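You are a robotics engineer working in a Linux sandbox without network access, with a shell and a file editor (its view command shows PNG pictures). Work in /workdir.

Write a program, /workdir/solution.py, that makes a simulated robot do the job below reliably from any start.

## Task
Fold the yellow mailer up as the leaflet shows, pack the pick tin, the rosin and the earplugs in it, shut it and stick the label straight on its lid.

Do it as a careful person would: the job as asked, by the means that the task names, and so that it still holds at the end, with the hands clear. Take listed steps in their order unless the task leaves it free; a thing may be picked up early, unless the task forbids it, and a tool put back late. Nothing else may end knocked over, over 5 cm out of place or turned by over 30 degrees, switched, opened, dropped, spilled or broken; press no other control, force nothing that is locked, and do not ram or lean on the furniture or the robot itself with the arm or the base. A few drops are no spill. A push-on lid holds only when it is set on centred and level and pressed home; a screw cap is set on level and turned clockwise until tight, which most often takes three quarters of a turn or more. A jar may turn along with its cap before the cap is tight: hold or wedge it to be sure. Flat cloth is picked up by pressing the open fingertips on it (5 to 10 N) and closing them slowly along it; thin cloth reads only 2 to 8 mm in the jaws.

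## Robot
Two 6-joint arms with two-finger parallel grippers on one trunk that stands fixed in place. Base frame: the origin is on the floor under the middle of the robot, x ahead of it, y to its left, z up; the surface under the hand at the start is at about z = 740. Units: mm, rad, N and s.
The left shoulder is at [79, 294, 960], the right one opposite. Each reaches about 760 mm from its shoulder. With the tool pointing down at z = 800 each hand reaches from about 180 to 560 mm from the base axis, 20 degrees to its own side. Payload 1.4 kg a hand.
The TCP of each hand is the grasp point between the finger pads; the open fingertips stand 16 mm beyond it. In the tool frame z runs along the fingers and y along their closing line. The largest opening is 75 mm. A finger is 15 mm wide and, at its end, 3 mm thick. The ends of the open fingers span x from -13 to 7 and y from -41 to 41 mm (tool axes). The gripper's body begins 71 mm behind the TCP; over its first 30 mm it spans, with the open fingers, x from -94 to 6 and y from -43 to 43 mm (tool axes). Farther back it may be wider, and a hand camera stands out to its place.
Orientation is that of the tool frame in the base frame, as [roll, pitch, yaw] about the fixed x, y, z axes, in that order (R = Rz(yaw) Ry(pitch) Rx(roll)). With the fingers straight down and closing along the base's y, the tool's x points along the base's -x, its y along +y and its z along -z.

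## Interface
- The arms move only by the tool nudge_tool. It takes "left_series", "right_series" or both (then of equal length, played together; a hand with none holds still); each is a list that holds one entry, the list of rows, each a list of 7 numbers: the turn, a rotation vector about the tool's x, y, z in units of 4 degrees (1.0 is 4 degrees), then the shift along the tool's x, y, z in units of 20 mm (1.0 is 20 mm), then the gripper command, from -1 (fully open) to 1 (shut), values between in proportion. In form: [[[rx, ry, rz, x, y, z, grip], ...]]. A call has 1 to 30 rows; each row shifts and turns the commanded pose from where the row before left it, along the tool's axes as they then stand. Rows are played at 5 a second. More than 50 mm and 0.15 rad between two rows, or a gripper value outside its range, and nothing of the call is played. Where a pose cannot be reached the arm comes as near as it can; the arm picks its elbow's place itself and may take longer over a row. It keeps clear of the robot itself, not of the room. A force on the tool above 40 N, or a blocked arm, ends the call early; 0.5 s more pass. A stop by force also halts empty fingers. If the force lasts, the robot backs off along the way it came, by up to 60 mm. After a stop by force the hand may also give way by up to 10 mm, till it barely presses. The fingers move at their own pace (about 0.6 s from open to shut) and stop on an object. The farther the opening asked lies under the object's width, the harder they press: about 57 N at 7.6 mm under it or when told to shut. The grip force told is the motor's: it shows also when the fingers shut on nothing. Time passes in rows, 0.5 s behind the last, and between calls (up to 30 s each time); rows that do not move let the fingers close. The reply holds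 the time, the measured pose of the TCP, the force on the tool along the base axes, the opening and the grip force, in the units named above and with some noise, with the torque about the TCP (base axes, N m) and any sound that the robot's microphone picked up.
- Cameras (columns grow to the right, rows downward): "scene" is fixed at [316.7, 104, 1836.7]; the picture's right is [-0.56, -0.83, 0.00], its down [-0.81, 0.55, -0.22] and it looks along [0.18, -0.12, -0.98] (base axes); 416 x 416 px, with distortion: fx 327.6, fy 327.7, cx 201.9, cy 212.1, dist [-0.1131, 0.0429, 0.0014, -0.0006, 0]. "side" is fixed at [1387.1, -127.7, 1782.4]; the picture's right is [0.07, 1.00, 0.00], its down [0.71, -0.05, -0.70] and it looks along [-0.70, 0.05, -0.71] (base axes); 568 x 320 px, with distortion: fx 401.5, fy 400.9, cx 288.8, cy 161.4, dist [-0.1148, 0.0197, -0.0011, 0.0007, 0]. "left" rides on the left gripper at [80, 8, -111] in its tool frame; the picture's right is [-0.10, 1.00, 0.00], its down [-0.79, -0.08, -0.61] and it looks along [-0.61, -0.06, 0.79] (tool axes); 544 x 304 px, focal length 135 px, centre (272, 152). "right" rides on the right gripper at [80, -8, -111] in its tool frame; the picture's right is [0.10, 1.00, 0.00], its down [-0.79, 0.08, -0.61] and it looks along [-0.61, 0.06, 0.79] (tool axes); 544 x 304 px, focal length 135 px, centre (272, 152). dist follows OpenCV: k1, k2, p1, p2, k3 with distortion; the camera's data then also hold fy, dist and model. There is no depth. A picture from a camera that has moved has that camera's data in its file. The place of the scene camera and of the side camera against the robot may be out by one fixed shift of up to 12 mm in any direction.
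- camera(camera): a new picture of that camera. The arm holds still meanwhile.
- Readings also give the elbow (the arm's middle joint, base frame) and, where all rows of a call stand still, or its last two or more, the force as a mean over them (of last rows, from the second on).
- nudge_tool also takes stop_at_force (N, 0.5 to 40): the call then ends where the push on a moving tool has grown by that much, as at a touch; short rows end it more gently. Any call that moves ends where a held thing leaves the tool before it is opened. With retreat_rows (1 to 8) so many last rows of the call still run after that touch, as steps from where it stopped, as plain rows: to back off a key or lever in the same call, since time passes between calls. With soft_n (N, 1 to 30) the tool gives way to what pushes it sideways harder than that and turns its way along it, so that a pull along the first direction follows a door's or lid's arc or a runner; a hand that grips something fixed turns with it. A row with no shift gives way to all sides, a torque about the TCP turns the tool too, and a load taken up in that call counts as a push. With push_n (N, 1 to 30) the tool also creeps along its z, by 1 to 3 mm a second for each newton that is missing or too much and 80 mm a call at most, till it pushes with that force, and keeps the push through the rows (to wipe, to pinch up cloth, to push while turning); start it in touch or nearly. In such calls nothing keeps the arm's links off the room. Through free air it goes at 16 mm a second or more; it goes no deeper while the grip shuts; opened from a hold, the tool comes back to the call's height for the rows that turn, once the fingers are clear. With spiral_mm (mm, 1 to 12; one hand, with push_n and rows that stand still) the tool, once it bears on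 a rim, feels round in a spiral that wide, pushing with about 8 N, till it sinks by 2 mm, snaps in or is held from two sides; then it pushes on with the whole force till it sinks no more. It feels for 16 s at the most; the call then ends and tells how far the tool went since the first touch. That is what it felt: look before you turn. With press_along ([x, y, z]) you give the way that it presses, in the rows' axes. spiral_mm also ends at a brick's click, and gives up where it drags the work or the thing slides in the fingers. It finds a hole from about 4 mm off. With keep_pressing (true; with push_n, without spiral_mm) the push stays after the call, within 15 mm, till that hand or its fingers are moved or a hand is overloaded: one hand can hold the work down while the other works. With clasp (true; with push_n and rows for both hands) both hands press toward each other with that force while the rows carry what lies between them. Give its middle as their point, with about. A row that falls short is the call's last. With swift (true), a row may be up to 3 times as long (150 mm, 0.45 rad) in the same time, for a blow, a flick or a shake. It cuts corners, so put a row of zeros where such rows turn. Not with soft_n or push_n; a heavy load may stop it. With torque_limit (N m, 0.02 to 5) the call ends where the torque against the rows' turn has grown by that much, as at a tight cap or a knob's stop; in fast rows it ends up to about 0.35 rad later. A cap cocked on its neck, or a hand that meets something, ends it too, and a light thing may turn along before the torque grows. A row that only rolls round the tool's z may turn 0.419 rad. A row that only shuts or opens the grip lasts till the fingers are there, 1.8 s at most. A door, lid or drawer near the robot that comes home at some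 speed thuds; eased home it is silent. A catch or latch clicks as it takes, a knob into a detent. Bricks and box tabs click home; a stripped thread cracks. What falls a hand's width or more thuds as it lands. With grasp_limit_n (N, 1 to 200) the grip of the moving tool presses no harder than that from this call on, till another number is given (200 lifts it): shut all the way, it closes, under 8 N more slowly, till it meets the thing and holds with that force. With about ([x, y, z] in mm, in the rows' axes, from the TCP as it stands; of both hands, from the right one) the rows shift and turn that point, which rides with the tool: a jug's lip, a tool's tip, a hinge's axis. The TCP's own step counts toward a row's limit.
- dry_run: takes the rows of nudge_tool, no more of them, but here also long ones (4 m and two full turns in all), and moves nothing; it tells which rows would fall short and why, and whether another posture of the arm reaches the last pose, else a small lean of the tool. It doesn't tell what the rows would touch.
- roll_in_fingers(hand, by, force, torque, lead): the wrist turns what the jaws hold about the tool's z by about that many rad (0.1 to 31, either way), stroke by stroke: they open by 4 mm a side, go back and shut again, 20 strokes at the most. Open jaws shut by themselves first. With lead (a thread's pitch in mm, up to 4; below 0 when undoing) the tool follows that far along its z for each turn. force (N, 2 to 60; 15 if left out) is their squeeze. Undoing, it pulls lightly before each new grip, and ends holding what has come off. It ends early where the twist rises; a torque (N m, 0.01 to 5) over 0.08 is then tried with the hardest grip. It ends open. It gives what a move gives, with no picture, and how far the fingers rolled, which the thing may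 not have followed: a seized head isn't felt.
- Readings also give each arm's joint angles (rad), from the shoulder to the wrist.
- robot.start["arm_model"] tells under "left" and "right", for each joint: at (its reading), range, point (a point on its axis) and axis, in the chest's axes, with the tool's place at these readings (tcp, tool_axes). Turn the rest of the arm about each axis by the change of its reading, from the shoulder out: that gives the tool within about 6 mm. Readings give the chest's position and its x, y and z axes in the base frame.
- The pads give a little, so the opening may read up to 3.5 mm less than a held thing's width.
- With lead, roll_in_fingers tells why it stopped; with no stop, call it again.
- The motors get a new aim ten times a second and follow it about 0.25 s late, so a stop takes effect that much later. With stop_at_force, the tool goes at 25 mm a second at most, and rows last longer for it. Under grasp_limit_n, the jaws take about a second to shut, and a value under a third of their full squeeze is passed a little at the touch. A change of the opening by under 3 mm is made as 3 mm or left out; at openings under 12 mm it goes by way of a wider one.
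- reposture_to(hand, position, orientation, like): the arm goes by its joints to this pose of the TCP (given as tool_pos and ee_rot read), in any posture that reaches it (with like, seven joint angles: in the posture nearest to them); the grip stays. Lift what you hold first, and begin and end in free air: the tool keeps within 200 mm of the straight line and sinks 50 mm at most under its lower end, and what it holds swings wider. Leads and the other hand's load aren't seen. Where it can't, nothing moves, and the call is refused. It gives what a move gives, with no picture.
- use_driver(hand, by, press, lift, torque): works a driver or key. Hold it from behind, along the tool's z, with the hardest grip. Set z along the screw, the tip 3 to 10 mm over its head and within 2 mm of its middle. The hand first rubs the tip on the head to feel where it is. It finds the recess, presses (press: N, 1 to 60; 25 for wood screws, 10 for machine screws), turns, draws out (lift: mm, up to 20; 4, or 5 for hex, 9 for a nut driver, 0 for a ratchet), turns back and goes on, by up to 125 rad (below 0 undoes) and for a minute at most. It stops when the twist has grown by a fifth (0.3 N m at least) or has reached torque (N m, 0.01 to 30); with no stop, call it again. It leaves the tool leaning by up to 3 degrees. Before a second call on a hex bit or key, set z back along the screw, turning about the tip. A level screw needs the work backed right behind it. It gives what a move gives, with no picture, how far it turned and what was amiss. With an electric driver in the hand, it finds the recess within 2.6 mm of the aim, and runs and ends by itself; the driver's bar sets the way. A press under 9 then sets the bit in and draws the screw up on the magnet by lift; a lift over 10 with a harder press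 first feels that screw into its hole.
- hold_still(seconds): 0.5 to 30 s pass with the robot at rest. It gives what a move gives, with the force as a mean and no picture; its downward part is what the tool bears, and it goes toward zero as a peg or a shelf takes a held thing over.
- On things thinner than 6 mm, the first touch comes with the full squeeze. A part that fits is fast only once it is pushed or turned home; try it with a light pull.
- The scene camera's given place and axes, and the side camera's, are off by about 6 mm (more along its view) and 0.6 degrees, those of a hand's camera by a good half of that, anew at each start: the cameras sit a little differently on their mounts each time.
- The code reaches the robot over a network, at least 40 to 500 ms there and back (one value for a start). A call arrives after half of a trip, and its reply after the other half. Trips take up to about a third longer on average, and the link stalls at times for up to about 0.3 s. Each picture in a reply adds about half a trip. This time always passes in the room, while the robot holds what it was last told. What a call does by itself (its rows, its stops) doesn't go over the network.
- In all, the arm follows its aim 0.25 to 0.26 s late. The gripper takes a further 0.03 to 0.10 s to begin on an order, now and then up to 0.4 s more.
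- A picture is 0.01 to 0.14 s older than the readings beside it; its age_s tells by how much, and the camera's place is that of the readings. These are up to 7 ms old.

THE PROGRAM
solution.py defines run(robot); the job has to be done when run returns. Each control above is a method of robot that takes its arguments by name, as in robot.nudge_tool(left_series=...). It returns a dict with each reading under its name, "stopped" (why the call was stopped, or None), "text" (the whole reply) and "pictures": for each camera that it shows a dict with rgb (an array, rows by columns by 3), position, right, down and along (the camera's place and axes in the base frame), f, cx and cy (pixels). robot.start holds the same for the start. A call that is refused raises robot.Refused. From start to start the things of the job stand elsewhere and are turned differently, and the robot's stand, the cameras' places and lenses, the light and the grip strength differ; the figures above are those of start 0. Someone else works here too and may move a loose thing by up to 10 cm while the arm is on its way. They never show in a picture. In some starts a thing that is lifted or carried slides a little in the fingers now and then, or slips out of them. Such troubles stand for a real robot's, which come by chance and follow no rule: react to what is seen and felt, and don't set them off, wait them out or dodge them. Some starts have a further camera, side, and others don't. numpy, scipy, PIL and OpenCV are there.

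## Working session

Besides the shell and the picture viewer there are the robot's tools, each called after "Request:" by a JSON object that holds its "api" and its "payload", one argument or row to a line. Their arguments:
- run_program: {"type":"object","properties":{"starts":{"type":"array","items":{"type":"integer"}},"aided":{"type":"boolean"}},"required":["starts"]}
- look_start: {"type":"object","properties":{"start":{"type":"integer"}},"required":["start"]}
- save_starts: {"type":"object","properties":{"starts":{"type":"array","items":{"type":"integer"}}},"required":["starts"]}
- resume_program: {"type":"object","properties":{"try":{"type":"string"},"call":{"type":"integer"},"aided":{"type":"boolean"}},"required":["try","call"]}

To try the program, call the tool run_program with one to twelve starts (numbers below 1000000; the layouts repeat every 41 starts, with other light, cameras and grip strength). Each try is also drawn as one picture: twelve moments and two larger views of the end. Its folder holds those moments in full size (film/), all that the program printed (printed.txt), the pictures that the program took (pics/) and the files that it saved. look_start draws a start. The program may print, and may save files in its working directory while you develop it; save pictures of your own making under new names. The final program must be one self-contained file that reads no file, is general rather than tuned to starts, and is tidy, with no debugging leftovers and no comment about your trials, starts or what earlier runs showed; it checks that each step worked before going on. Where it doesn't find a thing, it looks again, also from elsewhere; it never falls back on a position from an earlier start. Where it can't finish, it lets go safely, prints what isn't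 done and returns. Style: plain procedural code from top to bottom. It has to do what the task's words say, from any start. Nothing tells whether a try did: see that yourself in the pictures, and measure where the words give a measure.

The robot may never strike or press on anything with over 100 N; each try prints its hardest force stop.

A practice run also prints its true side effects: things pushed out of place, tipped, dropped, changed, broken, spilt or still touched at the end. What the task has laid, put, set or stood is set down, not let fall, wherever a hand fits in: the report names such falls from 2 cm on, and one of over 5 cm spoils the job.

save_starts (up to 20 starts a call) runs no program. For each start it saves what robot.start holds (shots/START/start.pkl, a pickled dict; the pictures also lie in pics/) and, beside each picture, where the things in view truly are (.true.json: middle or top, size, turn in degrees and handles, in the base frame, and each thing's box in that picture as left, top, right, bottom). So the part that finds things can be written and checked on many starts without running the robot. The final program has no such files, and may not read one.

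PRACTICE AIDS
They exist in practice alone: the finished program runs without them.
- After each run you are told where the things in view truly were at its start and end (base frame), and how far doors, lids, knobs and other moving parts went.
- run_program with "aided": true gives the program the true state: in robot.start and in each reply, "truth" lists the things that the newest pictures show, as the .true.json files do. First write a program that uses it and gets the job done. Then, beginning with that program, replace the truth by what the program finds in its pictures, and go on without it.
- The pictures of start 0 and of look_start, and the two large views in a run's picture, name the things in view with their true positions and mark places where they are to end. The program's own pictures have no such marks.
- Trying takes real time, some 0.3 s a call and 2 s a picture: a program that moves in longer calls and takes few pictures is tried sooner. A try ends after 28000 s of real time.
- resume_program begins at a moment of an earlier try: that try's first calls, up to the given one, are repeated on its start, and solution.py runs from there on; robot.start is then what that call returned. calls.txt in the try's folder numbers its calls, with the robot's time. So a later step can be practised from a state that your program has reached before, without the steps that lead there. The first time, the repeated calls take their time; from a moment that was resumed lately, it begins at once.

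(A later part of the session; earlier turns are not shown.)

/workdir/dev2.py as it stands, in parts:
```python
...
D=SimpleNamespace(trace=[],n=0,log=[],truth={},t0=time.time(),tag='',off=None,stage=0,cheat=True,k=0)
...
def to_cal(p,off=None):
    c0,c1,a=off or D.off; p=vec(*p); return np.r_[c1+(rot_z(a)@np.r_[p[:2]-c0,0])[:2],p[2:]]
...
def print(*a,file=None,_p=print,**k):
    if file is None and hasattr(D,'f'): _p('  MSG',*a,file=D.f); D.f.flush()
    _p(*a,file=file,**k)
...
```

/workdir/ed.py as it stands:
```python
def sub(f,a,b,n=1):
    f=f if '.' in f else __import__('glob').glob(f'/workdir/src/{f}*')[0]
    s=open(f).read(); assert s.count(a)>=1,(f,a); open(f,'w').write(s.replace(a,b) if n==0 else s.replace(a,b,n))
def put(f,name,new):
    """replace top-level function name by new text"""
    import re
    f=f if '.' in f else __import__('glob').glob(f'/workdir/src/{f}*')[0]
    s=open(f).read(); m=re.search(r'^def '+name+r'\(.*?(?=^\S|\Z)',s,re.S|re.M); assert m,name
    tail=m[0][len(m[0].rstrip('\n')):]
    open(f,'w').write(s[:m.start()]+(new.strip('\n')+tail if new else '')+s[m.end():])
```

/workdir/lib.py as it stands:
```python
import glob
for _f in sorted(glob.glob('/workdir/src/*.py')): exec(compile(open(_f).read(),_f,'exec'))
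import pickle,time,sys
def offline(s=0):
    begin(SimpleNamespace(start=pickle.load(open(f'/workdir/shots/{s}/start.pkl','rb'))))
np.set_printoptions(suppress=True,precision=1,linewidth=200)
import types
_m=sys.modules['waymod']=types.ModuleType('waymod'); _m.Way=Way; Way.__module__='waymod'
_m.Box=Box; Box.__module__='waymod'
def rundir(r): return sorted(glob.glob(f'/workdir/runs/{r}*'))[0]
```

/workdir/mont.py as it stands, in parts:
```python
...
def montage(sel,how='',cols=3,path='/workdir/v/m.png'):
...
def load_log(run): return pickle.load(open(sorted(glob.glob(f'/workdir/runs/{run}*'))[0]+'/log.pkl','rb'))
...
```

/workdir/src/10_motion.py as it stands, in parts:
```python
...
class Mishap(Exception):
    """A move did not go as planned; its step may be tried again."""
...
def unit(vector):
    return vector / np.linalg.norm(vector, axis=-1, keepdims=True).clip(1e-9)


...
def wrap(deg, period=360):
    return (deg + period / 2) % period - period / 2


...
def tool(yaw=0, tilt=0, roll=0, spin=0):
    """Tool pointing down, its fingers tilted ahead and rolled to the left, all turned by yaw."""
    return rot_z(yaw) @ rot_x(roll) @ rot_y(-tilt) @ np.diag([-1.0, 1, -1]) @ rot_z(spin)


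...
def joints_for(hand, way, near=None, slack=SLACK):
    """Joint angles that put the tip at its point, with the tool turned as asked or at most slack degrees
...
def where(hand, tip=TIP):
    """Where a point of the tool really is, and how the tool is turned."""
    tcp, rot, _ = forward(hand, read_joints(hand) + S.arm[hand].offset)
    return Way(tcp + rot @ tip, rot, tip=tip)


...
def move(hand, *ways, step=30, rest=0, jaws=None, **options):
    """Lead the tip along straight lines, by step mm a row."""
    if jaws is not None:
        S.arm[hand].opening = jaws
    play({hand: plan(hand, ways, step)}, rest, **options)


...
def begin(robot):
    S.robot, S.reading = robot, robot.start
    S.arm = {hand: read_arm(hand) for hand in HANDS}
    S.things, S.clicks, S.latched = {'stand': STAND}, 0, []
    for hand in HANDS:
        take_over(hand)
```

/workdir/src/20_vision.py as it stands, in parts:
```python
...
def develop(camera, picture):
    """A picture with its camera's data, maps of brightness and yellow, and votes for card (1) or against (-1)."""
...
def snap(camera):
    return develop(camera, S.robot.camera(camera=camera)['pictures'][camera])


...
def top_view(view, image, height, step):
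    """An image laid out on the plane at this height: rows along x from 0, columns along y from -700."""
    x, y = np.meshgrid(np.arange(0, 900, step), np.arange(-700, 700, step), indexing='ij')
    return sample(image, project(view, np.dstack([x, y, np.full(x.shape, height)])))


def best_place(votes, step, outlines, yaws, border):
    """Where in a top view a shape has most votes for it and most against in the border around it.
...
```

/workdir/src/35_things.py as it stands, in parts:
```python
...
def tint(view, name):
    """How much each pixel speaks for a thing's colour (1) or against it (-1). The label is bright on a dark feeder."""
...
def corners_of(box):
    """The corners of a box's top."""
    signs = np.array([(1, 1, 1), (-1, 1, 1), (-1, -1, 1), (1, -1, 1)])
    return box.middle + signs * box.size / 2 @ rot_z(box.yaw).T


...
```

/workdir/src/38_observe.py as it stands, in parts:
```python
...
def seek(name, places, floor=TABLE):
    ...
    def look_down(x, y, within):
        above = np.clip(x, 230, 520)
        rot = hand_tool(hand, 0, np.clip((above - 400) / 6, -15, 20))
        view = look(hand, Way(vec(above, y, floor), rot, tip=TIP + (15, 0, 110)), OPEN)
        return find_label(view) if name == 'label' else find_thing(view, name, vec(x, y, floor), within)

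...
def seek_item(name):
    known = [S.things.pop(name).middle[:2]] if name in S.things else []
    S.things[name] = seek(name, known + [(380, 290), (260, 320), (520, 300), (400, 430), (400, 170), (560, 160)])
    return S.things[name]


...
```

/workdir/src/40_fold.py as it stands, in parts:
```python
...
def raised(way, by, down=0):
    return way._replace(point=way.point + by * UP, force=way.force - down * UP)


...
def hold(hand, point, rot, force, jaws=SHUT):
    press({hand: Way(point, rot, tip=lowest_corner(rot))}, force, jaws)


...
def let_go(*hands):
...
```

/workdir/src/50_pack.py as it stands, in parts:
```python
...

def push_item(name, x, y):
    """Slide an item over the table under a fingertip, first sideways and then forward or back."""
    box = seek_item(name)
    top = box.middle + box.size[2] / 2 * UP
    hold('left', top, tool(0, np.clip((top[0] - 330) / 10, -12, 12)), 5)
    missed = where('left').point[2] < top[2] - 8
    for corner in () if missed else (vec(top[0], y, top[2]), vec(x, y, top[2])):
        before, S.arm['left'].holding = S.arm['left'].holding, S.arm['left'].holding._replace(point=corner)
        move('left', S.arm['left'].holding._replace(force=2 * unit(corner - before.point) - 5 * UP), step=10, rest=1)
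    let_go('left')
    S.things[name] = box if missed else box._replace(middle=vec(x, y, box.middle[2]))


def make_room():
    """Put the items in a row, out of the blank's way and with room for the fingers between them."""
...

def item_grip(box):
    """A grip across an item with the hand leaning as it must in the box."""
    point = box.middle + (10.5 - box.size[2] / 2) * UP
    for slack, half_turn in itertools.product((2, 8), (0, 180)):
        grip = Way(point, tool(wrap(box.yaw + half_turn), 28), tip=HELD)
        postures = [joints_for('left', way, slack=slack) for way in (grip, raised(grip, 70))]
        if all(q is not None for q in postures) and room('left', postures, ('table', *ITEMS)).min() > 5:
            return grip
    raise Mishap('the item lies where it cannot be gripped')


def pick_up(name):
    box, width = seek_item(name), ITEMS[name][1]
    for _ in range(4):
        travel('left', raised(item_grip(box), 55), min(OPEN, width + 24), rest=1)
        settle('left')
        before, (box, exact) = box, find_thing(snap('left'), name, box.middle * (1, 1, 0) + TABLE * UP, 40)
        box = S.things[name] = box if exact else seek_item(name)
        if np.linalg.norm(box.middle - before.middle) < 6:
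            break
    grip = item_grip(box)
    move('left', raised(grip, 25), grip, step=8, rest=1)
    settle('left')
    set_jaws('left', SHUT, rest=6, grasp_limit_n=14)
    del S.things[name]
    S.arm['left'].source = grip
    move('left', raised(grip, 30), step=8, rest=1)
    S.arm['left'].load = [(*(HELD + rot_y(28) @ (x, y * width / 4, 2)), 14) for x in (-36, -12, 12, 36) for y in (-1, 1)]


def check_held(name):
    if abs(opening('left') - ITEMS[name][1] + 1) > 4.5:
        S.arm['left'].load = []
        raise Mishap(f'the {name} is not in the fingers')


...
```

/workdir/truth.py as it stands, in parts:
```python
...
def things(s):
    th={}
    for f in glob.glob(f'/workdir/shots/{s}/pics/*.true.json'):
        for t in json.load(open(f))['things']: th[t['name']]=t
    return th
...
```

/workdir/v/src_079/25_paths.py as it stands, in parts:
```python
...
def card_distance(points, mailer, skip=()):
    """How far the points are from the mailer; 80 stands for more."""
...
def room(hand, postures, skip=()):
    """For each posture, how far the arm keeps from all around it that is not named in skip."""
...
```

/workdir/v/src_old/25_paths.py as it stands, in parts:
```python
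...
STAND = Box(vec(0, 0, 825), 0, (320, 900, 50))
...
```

Request:
{"api": "run_program", "payload": {
  "starts": [2,7,10,22],
  "aided": true
}}

```text
start 2: the program ran to its end; ended at 295 s after 161 calls; force stops 0; side effects: none; picture: runs/086_start2/film.png
truly, at the start (base frame, mm): yellow mailer middle [447.0, -15.0, 741.0], turned -90.0 degrees; pick tin middle [381.0, 338.0, 748.0], turned -90.0 degrees; yellow mailer inside top [451.0, -15.0, 743.0], turned -90.0 degrees; rosin middle [581.0, 301.0, 748.0], turned -140.0 degrees; earplugs middle [485.0, 328.0, 748.0], turned -77.0 degrees; label middle [425.0, -364.0, 815.0], turned -97.0 degrees; yellow mailer left front ear middle [352.0, 111.0, 741.0], turned to -0.0 degrees (shut 90.0, open 0.0); yellow mailer left inner wall middle [446.0, 205.0, 741.0], turned to 0.0 degrees (shut 90.0, open 0.0); yellow mailer left wall top middle [446.0, 166.0, 741.0], turned to 0.0 degrees (shut 90.0, open 0.0); yellow mailer left outer wall middle [446.0, 125.0, 741.0], turned to -0.0 degrees (shut 90.0, open 0.0); yellow mailer right front ear middle [353.0, -142.0, 741.0], turned to -0.0 degrees (shut 90.0, open 0.0); yellow mailer front wall middle [351.0, -16.0, 741.0], turned to 0.0 degrees (shut 90.0, open 0.0); yellow mailer left back ear middle [541.0, 112.0, 741.0], turned to 0.0 degrees (shut 90.0, open 0.0); yellow mailer right outer wall middle [448.0, -156.0, 741.0], turned to -0.0 degrees (shut 90.0, open 0.0); yellow mailer right wall top middle [448.0, -196.0, 741.0], turned to 0.0 degrees (shut 90.0, open 0.0); yellow mailer right inner wall middle [448.0, -236.0, 741.0], turned to 0.0 degrees (shut 90.0, open 0.0)
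truly, at the end (base frame, mm): yellow mailer middle [447.0, -15.0, 741.0], turned -90.0 degrees; pick tin middle [359.0, 497.0, 748.0], turned 104.0 degrees; yellow mailer inside top [451.0, -15.0, 743.0], turned -90.0 degrees; rosin middle [565.0, 430.0, 748.0], turned 63.0 degrees; earplugs middle [435.0, 449.0, 748.0], turned -84.0 degrees; label middle [425.0, -364.0, 815.0], turned -97.0 degrees; yellow mailer right inner wall middle [448.0, -236.0, 741.0], turned to 0.0 degrees (shut 90.0, open 0.0); yellow mailer right wall top middle [448.0, -196.0, 741.0], turned to 0.0 degrees (shut 90.0, open 0.0); yellow mailer right outer wall middle [448.0, -156.0, 741.0], turned to -0.0 degrees (shut 90.0, open 0.0); label feeder middle [463.0, -368.0, 777.0], turned -97.0 degrees; yellow mailer right front ear middle [353.0, -142.0, 741.0], turned to -0.0 degrees (shut 90.0, open 0.0); yellow mailer right back ear middle [542.0, -141.0, 741.0], turned to 0.0 degrees (shut 90.0, open 0.0); yellow mailer right lid wing middle [638.0, -134.0, 741.0], turned to 0.0 degrees (shut 90.0, open 0.0); yellow mailer front wall middle [351.0, -16.0, 741.0], turned to 0.0 degrees (shut 90.0, open 0.0); yellow mailer back wall middle [543.0, -15.0, 741.0], turned to -0.0 degrees (shut 90.0, open 0.0); yellow mailer left inner wall middle [446.0, 205.0, 741.0], turned to 0.0 degrees (shut 90.0, open 0.0)
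truly, parts that move: yellow mailer left front ear turns from 90 (shut) to 0 (open) degrees: -0 at the start, -0 to -0 on the way, -0 at the end; yellow mailer left inner wall turns from 90 (shut) to 0 (open) degrees: 0 at the start, 0 to 0 on the way, 0 at the end; yellow mailer left wall top turns from 90 (shut) to 0 (open) degrees: 0 at the start, 0 to 0 on the way, 0 at the end; yellow mailer left outer wall turns from 90 (shut) to 0 (open) degrees: -0 at the start, -0 to -0 on the way, -0 at the end; yellow mailer right front ear turns from 90 (shut) to 0 (open) degrees: -0 at the start, -0 to -0 on the way, -0 at the end; yellow mailer front wall turns from 90 (shut) to 0 (open) degrees: 0 at the start, 0 to 0 on the way, 0 at the end; yellow mailer left back ear turns from 90 (shut) to 0 (open) degrees: 0 at the start, 0 to 0 on the way, 0 at the end; yellow mailer right outer wall turns from 90 (shut) to 0 (open) degrees: -0 at the start, -0 to -0 on the way, -0 at the end

start 7: the program ran to its end; ended at 315 s after 160 calls; force stops 0; side effects: none; picture: runs/086_start7/film.png
truly, at the start (base frame, mm): yellow mailer middle [446.0, -189.0, 741.0], turned -109.0 degrees; pick tin middle [300.0, 225.0, 748.0], turned -89.0 degrees; yellow mailer inside top [450.0, -190.0, 743.0], turned -109.0 degrees; rosin middle [549.0, 254.0, 748.0], turned -38.0 degrees; earplugs middle [435.0, 194.0, 748.0], turned -109.0 degrees; label middle [423.0, -525.0, 815.0], turned -83.0 degrees; yellow mailer front wall middle [355.0, -158.0, 741.0], turned to 0.0 degrees (shut 90.0, open 0.0); yellow mailer right front ear middle [316.0, -278.0, 741.0], turned to -0.0 degrees (shut 90.0, open 0.0); yellow mailer left front ear middle [397.0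, -39.0, 741.0], turned to -0.0 degrees (shut 90.0, open 0.0); yellow mailer right outer wall middle [401.0, -322.0, 741.0], turned to -0.0 degrees (shut 90.0, open 0.0); yellow mailer left outer wall middle [491.0, -56.0, 741.0], turned to -0.0 degrees (shut 90.0, open 0.0); yellow mailer back wall middle [537.0, -219.0, 741.0], turned to -0.0 degrees (shut 90.0, open 0.0); yellow mailer right wall top middle [388.0, -360.0, 741.0], turned to 0.0 degrees (shut 90.0, open 0.0); yellow mailer left wall top middle [504.0, -17.0, 741.0], turned to 0.0 degrees (shut 90.0, open 0.0); yellow mailer right back ear middle [495.0, -339.0, 741.0], turned to 0.0 degrees (shut 90.0, open 0.0); yellow mailer left inner wall middle [516.0, 20.0, 741.0], turned to 0.0 degrees (shut 90.0, open 0.0)
truly, at the end (base frame, mm): yellow mailer middle [446.0, -189.0, 741.0], turned -109.0 degrees; pick tin middle [429.0, 345.0, 768.0], turned -177.0 degrees; yellow mailer inside top [450.0, -190.0, 743.0], turned -109.0 degrees; rosin middle [485.0, 321.0, 762.0], turned 9.0 degrees; earplugs middle [430.0, 290.0, 748.0], turned -50.0 degrees; label middle [423.0, -525.0, 815.0], turned -83.0 degrees; label feeder middle [461.0, -521.0, 777.0], turned -83.0 degrees; yellow mailer right inner wall middle [376.0, -398.0, 741.0], turned to 0.0 degrees (shut 90.0, open 0.0); yellow mailer right wall top middle [388.0, -360.0, 741.0], turned to 0.0 degrees (shut 90.0, open 0.0); yellow mailer right back ear middle [495.0, -339.0, 741.0], turned to 0.0 degrees (shut 90.0, open 0.0); yellow mailer right outer wall middle [401.0, -322.0, 741.0], turned to -0.0 degrees (shut 90.0, open 0.0); yellow mailer right lid wing middle [588.0, -363.0, 741.0], turned to 0.0 degrees (shut 90.0, open 0.0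); yellow mailer right front ear middle [316.0, -278.0, 741.0], turned to -0.0 degrees (shut 90.0, open 0.0); yellow mailer back wall middle [537.0, -219.0, 741.0], turned to -0.0 degrees (shut 90.0, open 0.0); yellow mailer lid middle [626.0, -250.0, 741.0], turned to -0.0 degrees (shut 90.0, open 0.0); yellow mailer front wall middle [355.0, -158.0, 741.0], turned to 0.0 degrees (shut 90.0, open 0.0)
truly, parts that move: yellow mailer front wall turns from 90 (shut) to 0 (open) degrees: 0 at the start, 0 to 0 on the way, 0 at the end; yellow mailer right front ear turns from 90 (shut) to 0 (open) degrees: -0 at the start, -0 to -0 on the way, -0 at the end; yellow mailer left front ear turns from 90 (shut) to 0 (open) degrees: -0 at the start, -0 to -0 on the way, -0 at the end; yellow mailer right outer wall turns from 90 (shut) to 0 (open) degrees: -0 at the start, -0 to -0 on the way, -0 at the end; yellow mailer left outer wall turns from 90 (shut) to 0 (open) degrees: -0 at the start, -0 to -0 on the way, -0 at the end; yellow mailer back wall turns from 90 (shut) to 0 (open) degrees: -0 at the start, -0 to -0 on the way, -0 at the end; yellow mailer right wall top turns from 90 (shut) to 0 (open) degrees: 0 at the start, 0 to 0 on the way, 0 at the end; yellow mailer left wall top turns from 90 (shut) to 0 (open) degrees: 0 at the start, 0 to 0 on the way, 0 at the end

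start 10: the program ran to its end; ended at 323 s after 159 calls; force stops 0; side effects: none; picture: runs/086_start10/film.png
truly, at the start (base frame, mm): yellow mailer middle [307.0, -142.0, 741.0], turned -112.0 degrees; pick tin middle [220.0, 281.0, 748.0], turned -74.0 degrees; yellow mailer inside top [311.0, -143.0, 743.0], turned -112.0 degrees; rosin middle [422.0, 276.0, 748.0], turned -66.0 degrees; earplugs middle [327.0, 264.0, 748.0], turned -73.0 degrees; label middle [334.0, -427.0, 815.0], turned -56.0 degrees; yellow mailer left inner wall middle [391.0, 62.0, 741.0], turned to 0.0 degrees (shut 90.0, open 0.0); yellow mailer front wall middle [219.0, -105.0, 741.0], turned to 0.0 degrees (shut 90.0, open 0.0); yellow mailer left wall top middle [376.0, 25.0, 741.0], turned to 0.0 degrees (shut 90.0, open 0.0); yellow mailer left front ear middle [268.0, 11.0, 741.0], turned to -0.0 degrees (shut 90.0, open 0.0); yellow mailer left outer wall middle [361.0, -12.0, 741.0], turned to -0.0 degrees (shut 90.0, open 0.0); yellow mailer right front ear middle [171.0, -222.0, 741.0], turned to -0.0 degrees (shut 90.0, open 0.0); yellow mailer back wall middle [396.0, -178.0, 741.0], turned to -0.0 degrees (shut 90.0, open 0.0); yellow mailer right outer wall middle [253.0, -272.0, 741.0], turned to -0.0 degrees (shut 90.0, open 0.0); yellow mailer left back ear middle [443.0, -61.0, 741.0], turned to 0.0 degrees (shut 90.0, open 0.0); yellow mailer right wall top middle [238.0, -309.0, 741.0], turned to 0.0 degrees (shut 90.0, open 0.0)
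truly, at the end (base frame, mm): yellow mailer middle [307.0, -142.0, 741.0], turned -112.0 degrees; pick tin middle [447.0, 372.0, 748.0], turned -168.0 degrees; yellow mailer inside top [311.0, -143.0, 743.0], turned -112.0 degrees; rosin middle [569.0, 368.0, 748.0], turned -65.0 degrees; earplugs middle [530.0, 433.0, 748.0], turned -144.0 degrees; label middle [334.0, -427.0, 815.0], turned -56.0 degrees; label feeder middle [366.0, -406.0, 777.0], turned -56.0 degrees; yellow mailer right back ear middle [346.0, -295.0, 741.0], turned to 0.0 degrees (shut 90.0, open 0.0); yellow mailer right lid wing middle [437.0, -325.0, 741.0], turned to 0.0 degrees (shut 90.0, open 0.0); yellow mailer right wall top middle [238.0, -309.0, 741.0], turned to 0.0 degrees (shut 90.0, open 0.0); yellow mailer right inner wall middle [223.0, -346.0, 741.0], turned to 0.0 degrees (shut 90.0, open 0.0); yellow mailer right outer wall middle [253.0, -272.0, 741.0], turned to -0.0 degrees (shut 90.0, open 0.0); yellow mailer back wall middle [396.0, -178.0, 741.0], turned to -0.0 degrees (shut 90.0, open 0.0); yellow mailer lid middle [483.0, -215.0, 741.0], turned to -0.0 degrees (shut 90.0, open 0.0); yellow mailer right front ear middle [171.0, -222.0, 741.0], turned to -0.0 degrees (shut 90.0, open 0.0); yellow mailer tuck flap middle [567.0, -249.0, 741.0], turned to -0.0 degrees (shut 90.0, open 0.0)
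truly, parts that move: yellow mailer left inner wall turns from 90 (shut) to 0 (open) degrees: 0 at the start, 0 to 0 on the way, 0 at the end; yellow mailer front wall turns from 90 (shut) to 0 (open) degrees: 0 at the start, 0 to 0 on the way, 0 at the end; yellow mailer left wall top turns from 90 (shut) to 0 (open) degrees: 0 at the start, 0 to 0 on the way, 0 at the end; yellow mailer left front ear turns from 90 (shut) to 0 (open) degrees: -0 at the start, -0 to -0 on the way, -0 at the end; yellow mailer left outer wall turns from 90 (shut) to 0 (open) degrees: -0 at the start, -0 to -0 on the way, -0 at the end; yellow mailer right front ear turns from 90 (shut) to 0 (open) degrees: -0 at the start, -0 to -0 on the way, -0 at the end; yellow mailer back wall turns from 90 (shut) to 0 (open) degrees: -0 at the start, -0 to -0 on the way, -0 at the end; yellow mailer right outer wall turns from 90 (shut) to 0 (open) degrees: -0 at the start, -0 to -0 on the way, -0 at the end

start 22: the program ran to its end; ended at 267 s after 174 calls; force stops 0; side effects: none; picture: runs/086_start22/film.png
truly, at the start (base frame, mm): yellow mailer middle [402.0, -88.0, 741.0], turned -89.0 degrees; pick tin middle [314.0, 307.0, 748.0], turned -103.0 degrees; yellow mailer inside top [406.0, -88.0, 743.0], turned -89.0 degrees; rosin middle [522.0, 300.0, 748.0], turned 20.0 degrees; earplugs middle [409.0, 286.0, 748.0], turned -73.0 degrees; label middle [388.0, -455.0, 815.0], turned -80.0 degrees; yellow mailer left inner wall middle [398.0, 133.0, 741.0], turned to 0.0 degrees (shut 90.0, open 0.0); yellow mailer left wall top middle [399.0, 93.0, 741.0], turned to 0.0 degrees (shut 90.0, open 0.0); yellow mailer front wall middle [306.0, -90.0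, 741.0], turned to 0.0 degrees (shut 90.0, open 0.0); yellow mailer left outer wall middle [400.0, 53.0, 741.0], turned to -0.0 degrees (shut 90.0, open 0.0); yellow mailer left front ear middle [305.0, 37.0, 741.0], turned to -0.0 degrees (shut 90.0, open 0.0); yellow mailer left back ear middle [494.0, 40.0, 741.0], turned to 0.0 degrees (shut 90.0, open 0.0); yellow mailer right front ear middle [310.0, -216.0, 741.0], turned to -0.0 degrees (shut 90.0, open 0.0); yellow mailer right outer wall middle [405.0, -228.0, 741.0], turned to -0.0 degrees (shut 90.0, open 0.0); yellow mailer back wall middle [498.0, -86.0, 741.0], turned to -0.0 degrees (shut 90.0, open 0.0); yellow mailer right wall top middle [406.0, -269.0, 741.0], turned to 0.0 degrees (shut 90.0, open 0.0)
truly, at the end (base frame, mm): yellow mailer middle [402.0, -88.0, 741.0], turned -89.0 degrees; pick tin middle [453.0, 322.0, 762.0], turned -9.0 degrees; yellow mailer inside top [406.0, -88.0, 743.0], turned -89.0 degrees; rosin middle [478.0, 302.0, 748.0], turned 47.0 degrees; earplugs middle [652.0, 419.0, 748.0], turned -17.0 degrees; label middle [388.0, -455.0, 815.0], turned -80.0 degrees; yellow mailer right inner wall middle [406.0, -308.0, 741.0], turned to 0.0 degrees (shut 90.0, open 0.0); yellow mailer right wall top middle [406.0, -269.0, 741.0], turned to 0.0 degrees (shut 90.0, open 0.0); yellow mailer right outer wall middle [405.0, -228.0, 741.0], turned to -0.0 degrees (shut 90.0, open 0.0); label feeder middle [425.0, -448.0, 777.0], turned -80.0 degrees; yellow mailer right front ear middle [310.0, -216.0, 741.0], turned to -0.0 degrees (shut 90.0, open 0.0); yellow mailer right back ear middle [499.0, -212.0, 741.0], turned to 0.0 degrees (shut 90.0, open 0.0); yellow mailer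 right lid wing middle [595.0, -204.0, 741.0], turned to 0.0 degrees (shut 90.0, open 0.0); yellow mailer front wall middle [306.0, -90.0, 741.0], turned to 0.0 degrees (shut 90.0, open 0.0); yellow mailer back wall middle [498.0, -86.0, 741.0], turned to -0.0 degrees (shut 90.0, open 0.0); yellow mailer left inner wall middle [398.0, 133.0, 741.0], turned to 0.0 degrees (shut 90.0, open 0.0)
truly, parts that move: yellow mailer left inner wall turns from 90 (shut) to 0 (open) degrees: 0 at the start, 0 to 0 on the way, 0 at the end; yellow mailer left wall top turns from 90 (shut) to 0 (open) degrees: 0 at the start, 0 to 0 on the way, 0 at the end; yellow mailer front wall turns from 90 (shut) to 0 (open) degrees: 0 at the start, 0 to 0 on the way, 0 at the end; yellow mailer left outer wall turns from 90 (shut) to 0 (open) degrees: -0 at the start, -0 to -0 on the way, -0 at the end; yellow mailer left front ear turns from 90 (shut) to 0 (open) degrees: -0 at the start, -0 to -0 on the way, -0 at the end; yellow mailer left back ear turns from 90 (shut) to 0 (open) degrees: 0 at the start, 0 to 0 on the way, 0 at the end; yellow mailer right front ear turns from 90 (shut) to 0 (open) degrees: -0 at the start, -0 to -0 on the way, -0 at the end; yellow mailer right outer wall turns from 90 (shut) to 0 (open) degrees: -0 at the start, -0 to -0 on the way, -0 at the end
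```

```bash
cd /workdir; for s in 2 7 10 22; do grep -o "^[a-z ]* {.*" runs/086_start$s/out.txt | sed "s/'box'.*'tilt'/tilt/" | cut -c1-200; done; python - <<'E'
import sys; sys.argv=['x']
exec(open('mont.py').read())
sel=[]
for s in (2,10,22):
    L=load_log(f'086_start{s}'); sel+=[L[-6],L[-4],L[-3]]
montage(sel)
E
```

```text
rosin {'name': 'rosin', 'centre': [565.0, 430.0, 748.0], 'size': [72.0, 44.0, 16.0], 'yaw': 63.0, 'tilt': 180, 'foot_top_z': [740.0, 756.0], 'n': 161}
earplugs {'name': 'earplugs', 'centre': [435.0, 449.0, 748.0], 'size': [74.0, 46.0, 17.0], 'yaw': -84.0, 'tilt': 180, 'foot_top_z': [740.0, 757.0], 'n': 161}
pick tin {'name': 'pick tin', 'centre': [359.0, 497.0, 748.0], 'size': [95.0, 57.0, 16.0], 'yaw': 104.0, 'tilt': 0, 'foot_top_z': [740.0, 756.0], 'n': 161}
rosin {'name': 'rosin', 'centre': [485.0, 321.0, 762.0], 'size': [72.0, 44.0, 16.0], 'yaw': 9.0, 'tilt': 90, 'foot_top_z': [740.0, 784.0], 'n': 160}
earplugs {'name': 'earplugs', 'centre': [430.0, 290.0, 748.0], 'size': [74.0, 46.0, 17.0], 'yaw': -50.0, 'tilt': 0, 'foot_top_z': [740.0, 757.0], 'n': 160}
pick tin {'name': 'pick tin', 'centre': [429.0, 345.0, 768.0], 'size': [95.0, 57.0, 16.0], 'yaw': -177.0, 'tilt': 87, 'foot_top_z': [740.0, 797.0], 'n': 160}
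rosin {'name': 'rosin', 'centre': [569.0, 368.0, 748.0], 'size': [72.0, 44.0, 16.0], 'yaw': -65.0, 'tilt': 180, 'foot_top_z': [740.0, 756.0], 'n': 159}
earplugs {'name': 'earplugs', 'centre': [530.0, 433.0, 748.0], 'size': [74.0, 46.0, 17.0], 'yaw': -144.0, 'tilt': 0, 'foot_top_z': [740.0, 757.0], 'n': 159}
pick tin {'name': 'pick tin', 'centre': [447.0, 372.0, 748.0], 'size': [95.0, 57.0, 16.0], 'yaw': -168.0, 'tilt': 180, 'foot_top_z': [740.0, 756.0], 'n': 159}
rosin {'name': 'rosin', 'centre': [478.0, 302.0, 748.0], 'size': [72.0, 44.0, 16.0], 'yaw': 47.0, 'tilt': 180, 'foot_top_z': [740.0, 756.0], 'n': 174}
earplugs {'name': 'earplugs', 'centre': [652.0, 419.0, 748.0], 'size': [74.0, 46.0, 17.0], 'yaw': -17.0, 'tilt': 180, 'foot_top_z': [740.0, 757.0], 'n': 174}
pick tin {'name': 'pick tin', 'centre': [453.0, 322.0, 762.0], 'size': [95.0, 57.0, 16.0], 'yaw': -9.0, 'tilt': 17, 'foot_top_z': [739.0, 786.0], 'n': 174}
```

View /workdir/v/m.png

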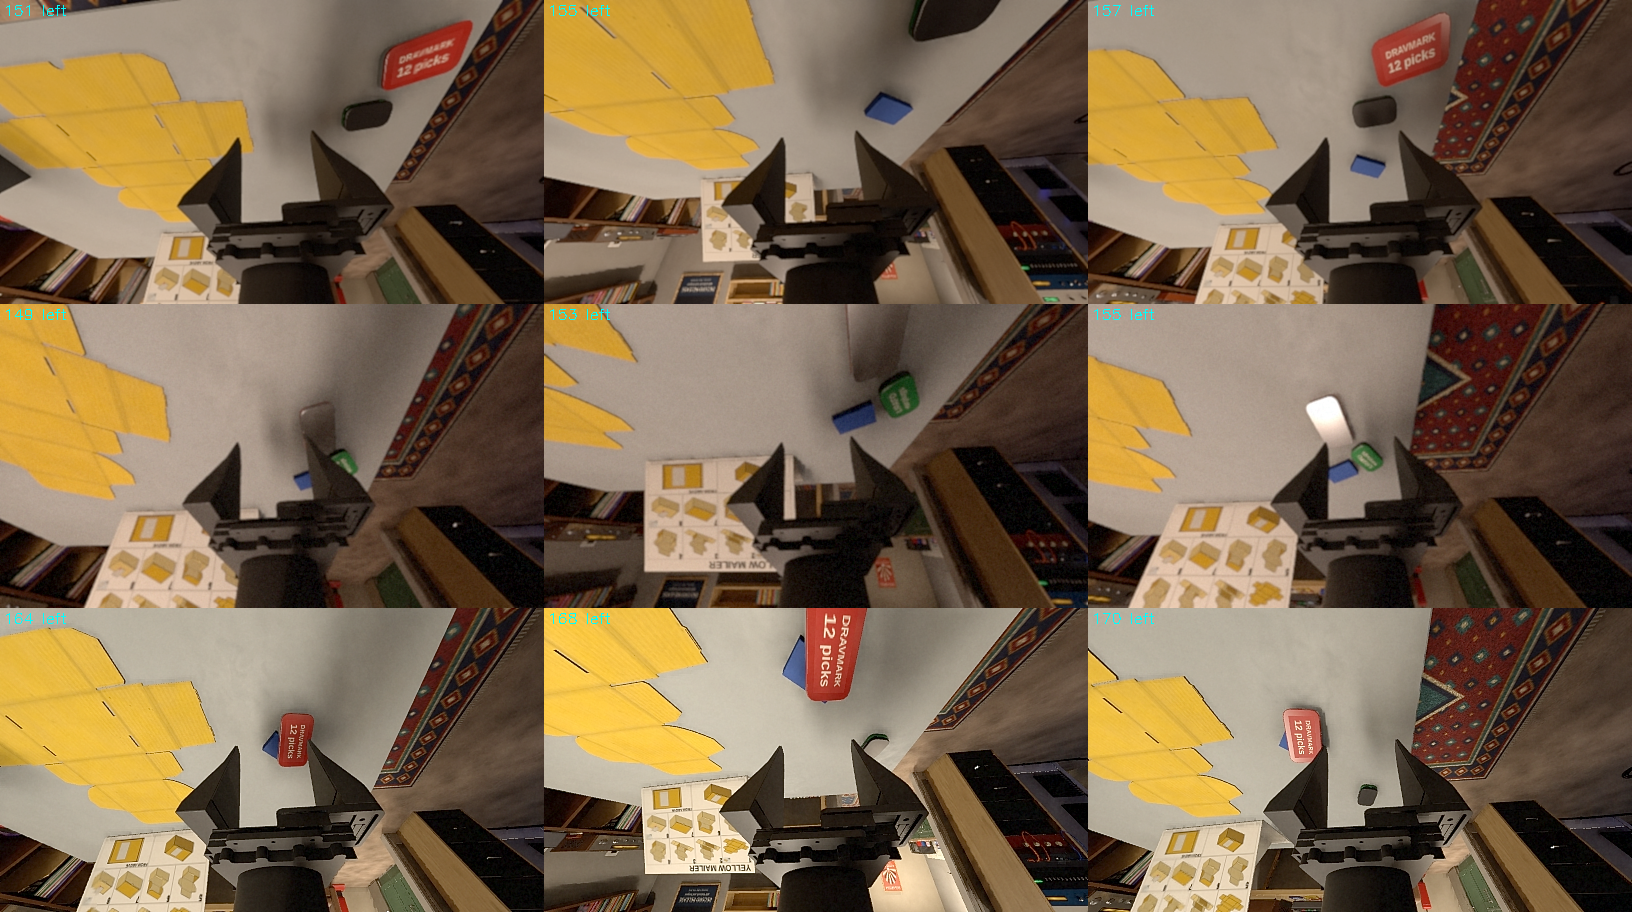

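```bash
cd /workdir && python - <<'E'
from ed import *
put('35','find_thing','''
def sharp_edges(view, name):
    """How much each pixel speaks for the outline of a tin that lies on its lid and shows bare metal."""
    shade = np.log(cv2.GaussianBlur(view.bright, (0, 0), 0.8) + 20)
    edges = (cv2.morphologyEx(shade, cv2.MORPH_GRADIENT, np.ones((3, 3))) / 0.08 - 1).clip(-1, 1)
    foreign = view.yellow | ~view.free | np.any([tint(view, other) > 0.8 for other in ITEMS if other != name], axis=0)
    return np.where(cv2.dilate(cv2.medianBlur(foreign.astype(np.uint8), 5), np.ones((5, 5))), -1, edges)


def find_thing(view, name, near, within, upturned=False):
    """Seek a thing within so far of a place on what it lies on. Gives its box, or None, and whether that is exact."""
    def outlines(yaw):
        corners = corners_of(Box(np.zeros(3), yaw, size + 6 * upturned))
        inner = corners_of(Box(np.zeros(3), yaw, size - 8))
        return [np.vstack([corners, corners[0], inner[0], inner[::-1]]) if upturned else corners]

    size = vec(*LABEL if name == 'label' else ITEMS[name])
    colour, height = sharp_edges(view, name) if upturned else tint(view, name), near[2] + size[2]
    counts = top_view(view, colour * ((view.bright > 45) | (colour > 0) | (name == 'label')), height, 3)
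    votes = cv2.morphologyEx(np.nan_to_num(counts).clip(-1, 1), cv2.MORPH_CLOSE, np.ones((1, 1) if upturned else (6, 6)))
    rows, columns = np.indices(votes.shape)
    votes[np.hypot(3 * rows - near[0], 3 * columns - 700 - near[1]) > within + 60] = 0
    score, x, y, yaw = best_place(votes, 3, outlines, range(-90, 90, 6), 6 if upturned else 12)
    box, agree = fit_box(view, colour, Box(vec(x, y, height - size[2] / 2), yaw, size))
    S.dbg = score, agree
    return box._replace(yaw=wrap(box.yaw, 180)) if score > 0.5 else None, score > 0.58 and np.sort(agree)[1] > 0.65
''')
E
cat > t.py <<'E'
import sys; sys.argv=['x']
exec(open('mont.py').read())
_fb=fit_box
def fit_box(*a): r=_fb(*a); D.b=r[0]; return r
ims=[]
for run,name,sl in (('085_start3','earplugs',slice(-9,None)),('086_start2','earplugs',slice(-6,-1)),('086_start10','pick tin',slice(-6,-1)),('086_start22','earplugs',slice(-6,-1)),('085_start12','earplugs',slice(-28,-24))):
    L=load_log(run); tr=L[-1]['truth'][name]; print(run,tr['centre'],tr['yaw'],tr['tilt'])
    for e in L[sl]:
        if e['cam']!='left': continue
        S.reading=e['reading']; S.arm=e['arm']; v=develop(e['cam'],e['pic']); p=where('left').point
        b,ex=find_thing(v,name,vec(p[0],p[1],TABLE),220,True); t=to_cal(tr['centre'],e['off'])
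        print('  ',e['n'],np.round(t[:2]-p[:2]),'err',D.b.middle[:2]-t[:2],round(wrap(D.b.yaw-tr['yaw']-e['off'][2],180)),round(S.dbg[0],2),S.dbg[1],ex)
        if e['n'] in (612,620,149,155): ims.append(((sharp_edges(v,name)+1)*127).astype('u1'))
cv2.imwrite('v/m.png',np.hstack(ims[:3]))
E
python t.py
```

```text
085_start3 [390.0, 141.0, 748.0] 105.0 180
   608 [ -3. -70.] err [-5.   8.9] 1 0.33 [1.  1.  0.8 1. ] False
   612 [  -8. -142.] err [235.7 116.5] -69 0.33 [0. 0. 0. 1.] False
   614 [  91. -171.] err [ 62.4 144.5] -73 0.3 [0.  0.  0.  0.8] False
   616 [-103. -151.] err [175.3 373.2] 75 0.38 [1.  0.1 0.1 1. ] False
   618 [ -24. -281.] err [ 81.4 140.2] 20 0.29 [0. 0. 0. 0.] False
   620 [-23. -27.] err [-4.9  0.2] -1 0.46 [1.  0.2 1.  1. ] False
   622 [-101.  -12.] err [  90.4 -159.8] 38 0.32 [0. 0. 0. 0.] False
086_start2 [435.0, 449.0, 748.0] -84.0 180
   151 [ 28. 157.] err [1.  0.8] -1 0.39 [1. 1. 1. 1.] False
   153 [129. 128.] err [ -93.4 -321.3] 48 0.31 [0. 0. 0. 0.] False
   155 [-64. 147.] err [ 186.5 -323.1] -41 0.32 [0.  0.  0.  0.7] False
   157 [16. 18.] err [0.2 2.7] -1 0.44 [1.  1.  0.9 1. ] False
   159 [ 17. 278.] err [  35.6 -321.3] 48 0.31 [0. 0. 0. 0.] False
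086_start10 [447.0, 372.0, 748.0] -168.0 180
   149 [51. 74.] err [-112.7 -283.5] 51 0.29 [0.  0.  0.  0.7] False
   151 [149.  45.] err [ -95.9 -257.2] 43 0.27 [0.1 0.  0.1 0. ] False
   153 [-48.  63.] err [  15.1 -222.6] 38 0.25 [0.  0.6 0.  0. ] False
   155 [ 37. -66.] err [-20.5  22.1] 2 0.37 [1.  1.  0.1 0.8] False
   157 [ 37. 198.] err [ -34.6 -402.3] -47 0.29 [0.2 0.  0.  0.2] False
086_start22 [652.0, 419.0, 748.0] -17.0 180
   164 [242. 134.] err [-211.6 -353.2] 52 0.31 [0. 0. 0. 0.] False
   166 [342. 104.] err [-284.8 -269.6] -37 0.31 [0.1 0.1 0.  0. ] False
   168 [147. 123.] err [ -88.6 -338.2] 70 0.32 [0. 0. 0. 0.] False
   170 [226.  -6.] err [-213.1  -75.3] 10 0.32 [1.  0.9 0.  0. ] False
   172 [229. 258.] err [-265.6 -437.2] -20 0.31 [0. 0. 0. 0.] False
085_start12 [393.0, -33.0, 768.0] -155.0 0
   622 [  14. -282.] err [-22.5 135.8] 12 0.32 [0. 0. 0. 0.] False
```

```bash
cd /workdir && python - <<'E'
from ed import *
sub('35',"np.ones((3, 3))) / 0.08 - 1).clip(-1, 1)","np.ones((3, 3))) / 0.04 - 1).clip(0, 3)")
sub('35',"np.ones((5, 5))), -1, edges)","np.ones((5, 5))), 0, edges)")
sub('35',"np.nan_to_num(counts).clip(-1, 1), cv2","np.nan_to_num(counts).clip(-1, 3 if upturned else 1), cv2")
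sub('35',"6 if upturned else 12","4 if upturned else 12")
E
sed -i 's/((sharp_edges(v,name)+1)\*127)/(sharp_edges(v,name)*85)/' t.py; python t.py
```

```text
085_start3 [390.0, 141.0, 748.0] 105.0 180
   608 [ -3. -70.] err [-5.2  8.8] 0 0.89 [1. 1. 1. 1.] True
   612 [  -8. -142.] err [-6.8  7.6] 2 0.85 [1.  1.  0.8 1. ] True
   614 [  91. -171.] err [-212.6  186.5] -15 0.89 [0.  0.1 1.  0.6] False
   616 [-103. -151.] err [176.2 374.1] 74 1.03 [1.  0.2 0.1 1. ] False
   618 [ -24. -281.] err [ 40.  508.3] 74 0.8 [1.  0.5 1.  0.1] False
   620 [-23. -27.] err [-4.9  0.2] -1 0.91 [1.  0.3 1.  1. ] True
   622 [-101.  -12.] err [ 93.6 261.7] 77 0.39 [1.  0.  0.  0.1] False
086_start2 [435.0, 449.0, 748.0] -84.0 180
   151 [ 28. 157.] err [1.  0.8] -1 1.27 [1. 1. 1. 1.] True
   153 [129. 128.] err [-248.  -111.1] -6 0.95 [0.  0.1 1.  0.6] False
   155 [-64. 147.] err [ 2.  -0.3] 0 0.53 [1.  0.5 0.  0.9] False
   157 [16. 18.] err [0.2 2.7] -1 1.25 [1.  1.  0.9 1. ] True
   159 [ 17. 278.] err [ 0.6 -0. ] 1 0.63 [1.  0.9 0.7 1. ] True
086_start10 [447.0, 372.0, 748.0] -168.0 180
   149 [51. 74.] err [-42.  187.2] -12 1.07 [0.5 0.6 1.  0.2] False
   151 [149.  45.] err [-229.3  186.9] 3 0.91 [0.3 0.5 0.3 0.2] False
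   153 [-48.  63.] err [ 33.8 185.7] -11 1.02 [0.9 0.4 1.  0.2] False
   155 [ 37. -66.] err [ -8.8 298.2] -14 0.88 [0.3 0.4 0.6 0.3] False
   157 [ 37. 198.] err [-8.2  8.1] 1 0.84 [1.  1.  1.  0.8] True
086_start22 [652.0, 419.0, 748.0] -17.0 180
   164 [242. 134.] err [-297.   156.2] 16 0.68 [0.6 0.3 1.  0.2] False
   166 [342. 104.] err [-414.3  136.2] 20 0.84 [0.9 0.8 0.  0. ] False
   168 [147. 123.] err [-161.1  119.7] 16 0.86 [0.8 0.3 1.  0.2] False
   170 [226.  -6.] err [-8.1  3.4] 1 1.01 [1.  1.  1.  0.6] True
   172 [229. 258.] err [  65.8 -227.4] -74 0.57 [0. 0. 1. 0.] False
085_start12 [393.0, -33.0, 768.0] -155.0 0
   622 [  14. -282.] err [8.7 7.9] 60 0.6 [0.3 1.  0.6 0. ] False
```

View /workdir/v/m.png

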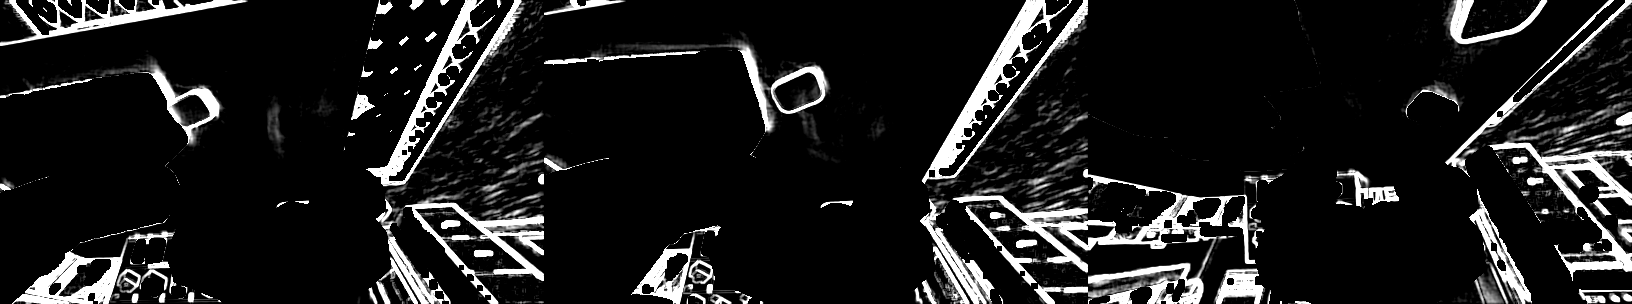

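```bash
cd /workdir && python - <<'E'
from ed import *
sub('35',"    S.dbg = score, agree\n","")
open(__import__('glob').glob('src/35*')[0],'a').write('''

def find_item(view, name, near, within):
    """Seek an item by its colour and, if it has fallen, also by its outline."""
    box, exact = find_thing(view, name, near, within)
    if not exact and name in S.fallen:
        upturned, sure = find_thing(view, name, near, min(within, 110), upturned=True)
        return (upturned, sure) if sure or not box else (box, exact)
    return box, exact
''')
sub('38',"else find_thing(view, name, vec(x, y, floor), within)","else find_item(view, name, vec(x, y, floor), within)")
sub('38',"[(380, 290), (260, 320), (520, 300), (400, 430), (400, 170), (560, 160)]","[(380, 290), (260, 320), (520, 300), (400, 430), (400, 170), (280, 170), (560, 160)]")
sub('10',"S.things, S.clicks, S.latched = {'stand': STAND}, 0, []","S.things, S.clicks, S.latched, S.fallen = {'stand': STAND}, 0, [], []")
sub('50',"(box, find_thing(snap('left')","(box, find_item(snap('left')") if False else None
sub('50',"find_thing(snap('left'), name,","find_item(snap('left'), name,")
sub('50',"""        S.arm['left'].load = []
        raise Mishap(f'the {name} is not in the fingers')""","""        S.arm['left'].load = []
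        S.fallen.append(name)
        raise Mishap(f'the {name} is not in the fingers')""")
put('50','push_item','''
def push_item(name, x, y):
    """Slide an item over the table under a fingertip, first sideways and then forward or back."""
    box = seek_item(name)
    top = box.middle + box.size[2] / 2 * UP
    ways = [Way(top, tool(0, np.clip((top[0] - 330) / 10, -12, 12) + tilt, roll)) for tilt, roll in ((0, 0), (10, -25), (15, -40))]
    hold('left', top, first_free('left', ways).rot, 5)
    missed = where('left').point[2] < top[2] - 8
    for corner in () if missed else (vec(top[0], y, top[2]), vec(x, y, top[2])):
        before, S.arm['left'].holding = S.arm['left'].holding, S.arm['left'].holding._replace(point=corner)
        move('left', S.arm['left'].holding._replace(force=2 * unit(corner - before.point) - 5 * UP), step=10, rest=1)
    let_go('left')
    S.things[name] = box if missed else box._replace(middle=vec(x, y, box.middle[2]))
''')
sub('50','def push_item(','''def first_free(hand, ways):
    """The first of these ways to an item that the hand can reach from above."""
    for slack, way in itertools.product((2, 8, SLACK), ways):
        postures = [joints_for(hand, raised(way, by), slack=slack) for by in (0, 70)]
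        if all(q is not None for q in postures) and room(hand, postures, ('table', *ITEMS)).min() > 5:
            return way
    raise Mishap('the item lies where it cannot be reached')


def push_item(''')
put('50','item_grip','''
def item_grip(box):
    """A grip across an item with the hand leaning as it must in the box."""
    point = box.middle + (10.5 - box.size[2] / 2) * UP
    return first_free('left', [Way(point, tool(wrap(box.yaw + half_turn), 28), tip=HELD) for half_turn in (0, 180)])
''')
sub('50',"""    box, width = seek_item(name), ITEMS[name][1]
    for _ in range(4):
""","""    box, width = seek_item(name), ITEMS[name][1]
    if card_distance(corners_of(box), S.mailer).min() < 95:
        push_item(name, 400, S.mailer['y'] + 265)
        box = seek_item(name)
    for _ in range(4):
""")
E
grep -n "80" src/25_paths.py | head; python - <<'E'
exec(open('/workdir/dev2.py').read())
import re
for s in (3,12,29): print([l.strip()[:110] for l in open(f'/workdir/runs/085_start{s}/out.txt') if 'saw' in l][3:])
E
```

```text
38:    """How far the points are from the mailer; 80 stands for more."""
39:    distance = np.full(points.shape[:-1], 80.0)
42:        near = np.linalg.norm(local - local.clip((*corners.min(axis=0), 0), (*corners.max(axis=0), 0)), axis=-1) < 80
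['saw pick tin [380.0, 197.0] yaw -85 err [-4.4, -0.0] -0.3', 'saw pick tin [318.0, 358.0] yaw -53 err [-7.8, 1.2] 0.4', 'saw rosin [533.0, 359.0] yaw 24 err [-3.3, 3.1] -0.4', 'saw earplugs [432.0, 357.0] yaw -79 err [-4.3, 3.1] -0.6']
['saw pick tin [273.0, 361.0] yaw 72 err [-3.6, 2.5] 0.4', 'saw pick tin [325.0, 389.0] yaw 81 err [-3.9, 3.5] -0.8', 'saw pick tin [371.0, 238.0] yaw 42 err [-2.5, 1.9] -0.5', 'saw rosin [538.0, 389.0] yaw -88 err [-0.5, 4.4] -0.6', 'saw earplugs [444.0, 387.0] yaw 83 err [0.3, 2.9] -0.4', 'saw label [342.0, -369.0] yaw -13 err [-5.9, -3.1] 0.0']
['saw pick tin [367.0, 289.0] yaw -84 err [2.5, 3.9] -0.8', 'saw pick tin [318.0, 354.0] yaw -81 err [1.5, 4.7] -0.1', 'saw pick tin [331.0, 349.0] yaw 82 err [1.0, 4.8] -0.5', 'saw rosin [531.0, 356.0] yaw -9 err [4.7, 3.4] -1.0', 'saw earplugs [426.0, 359.0] yaw -54 err [3.1, 4.1] -0.4', 'saw label [450.0, -428.0] yaw -4 err [-4.5, -5.0] -0.8']
```

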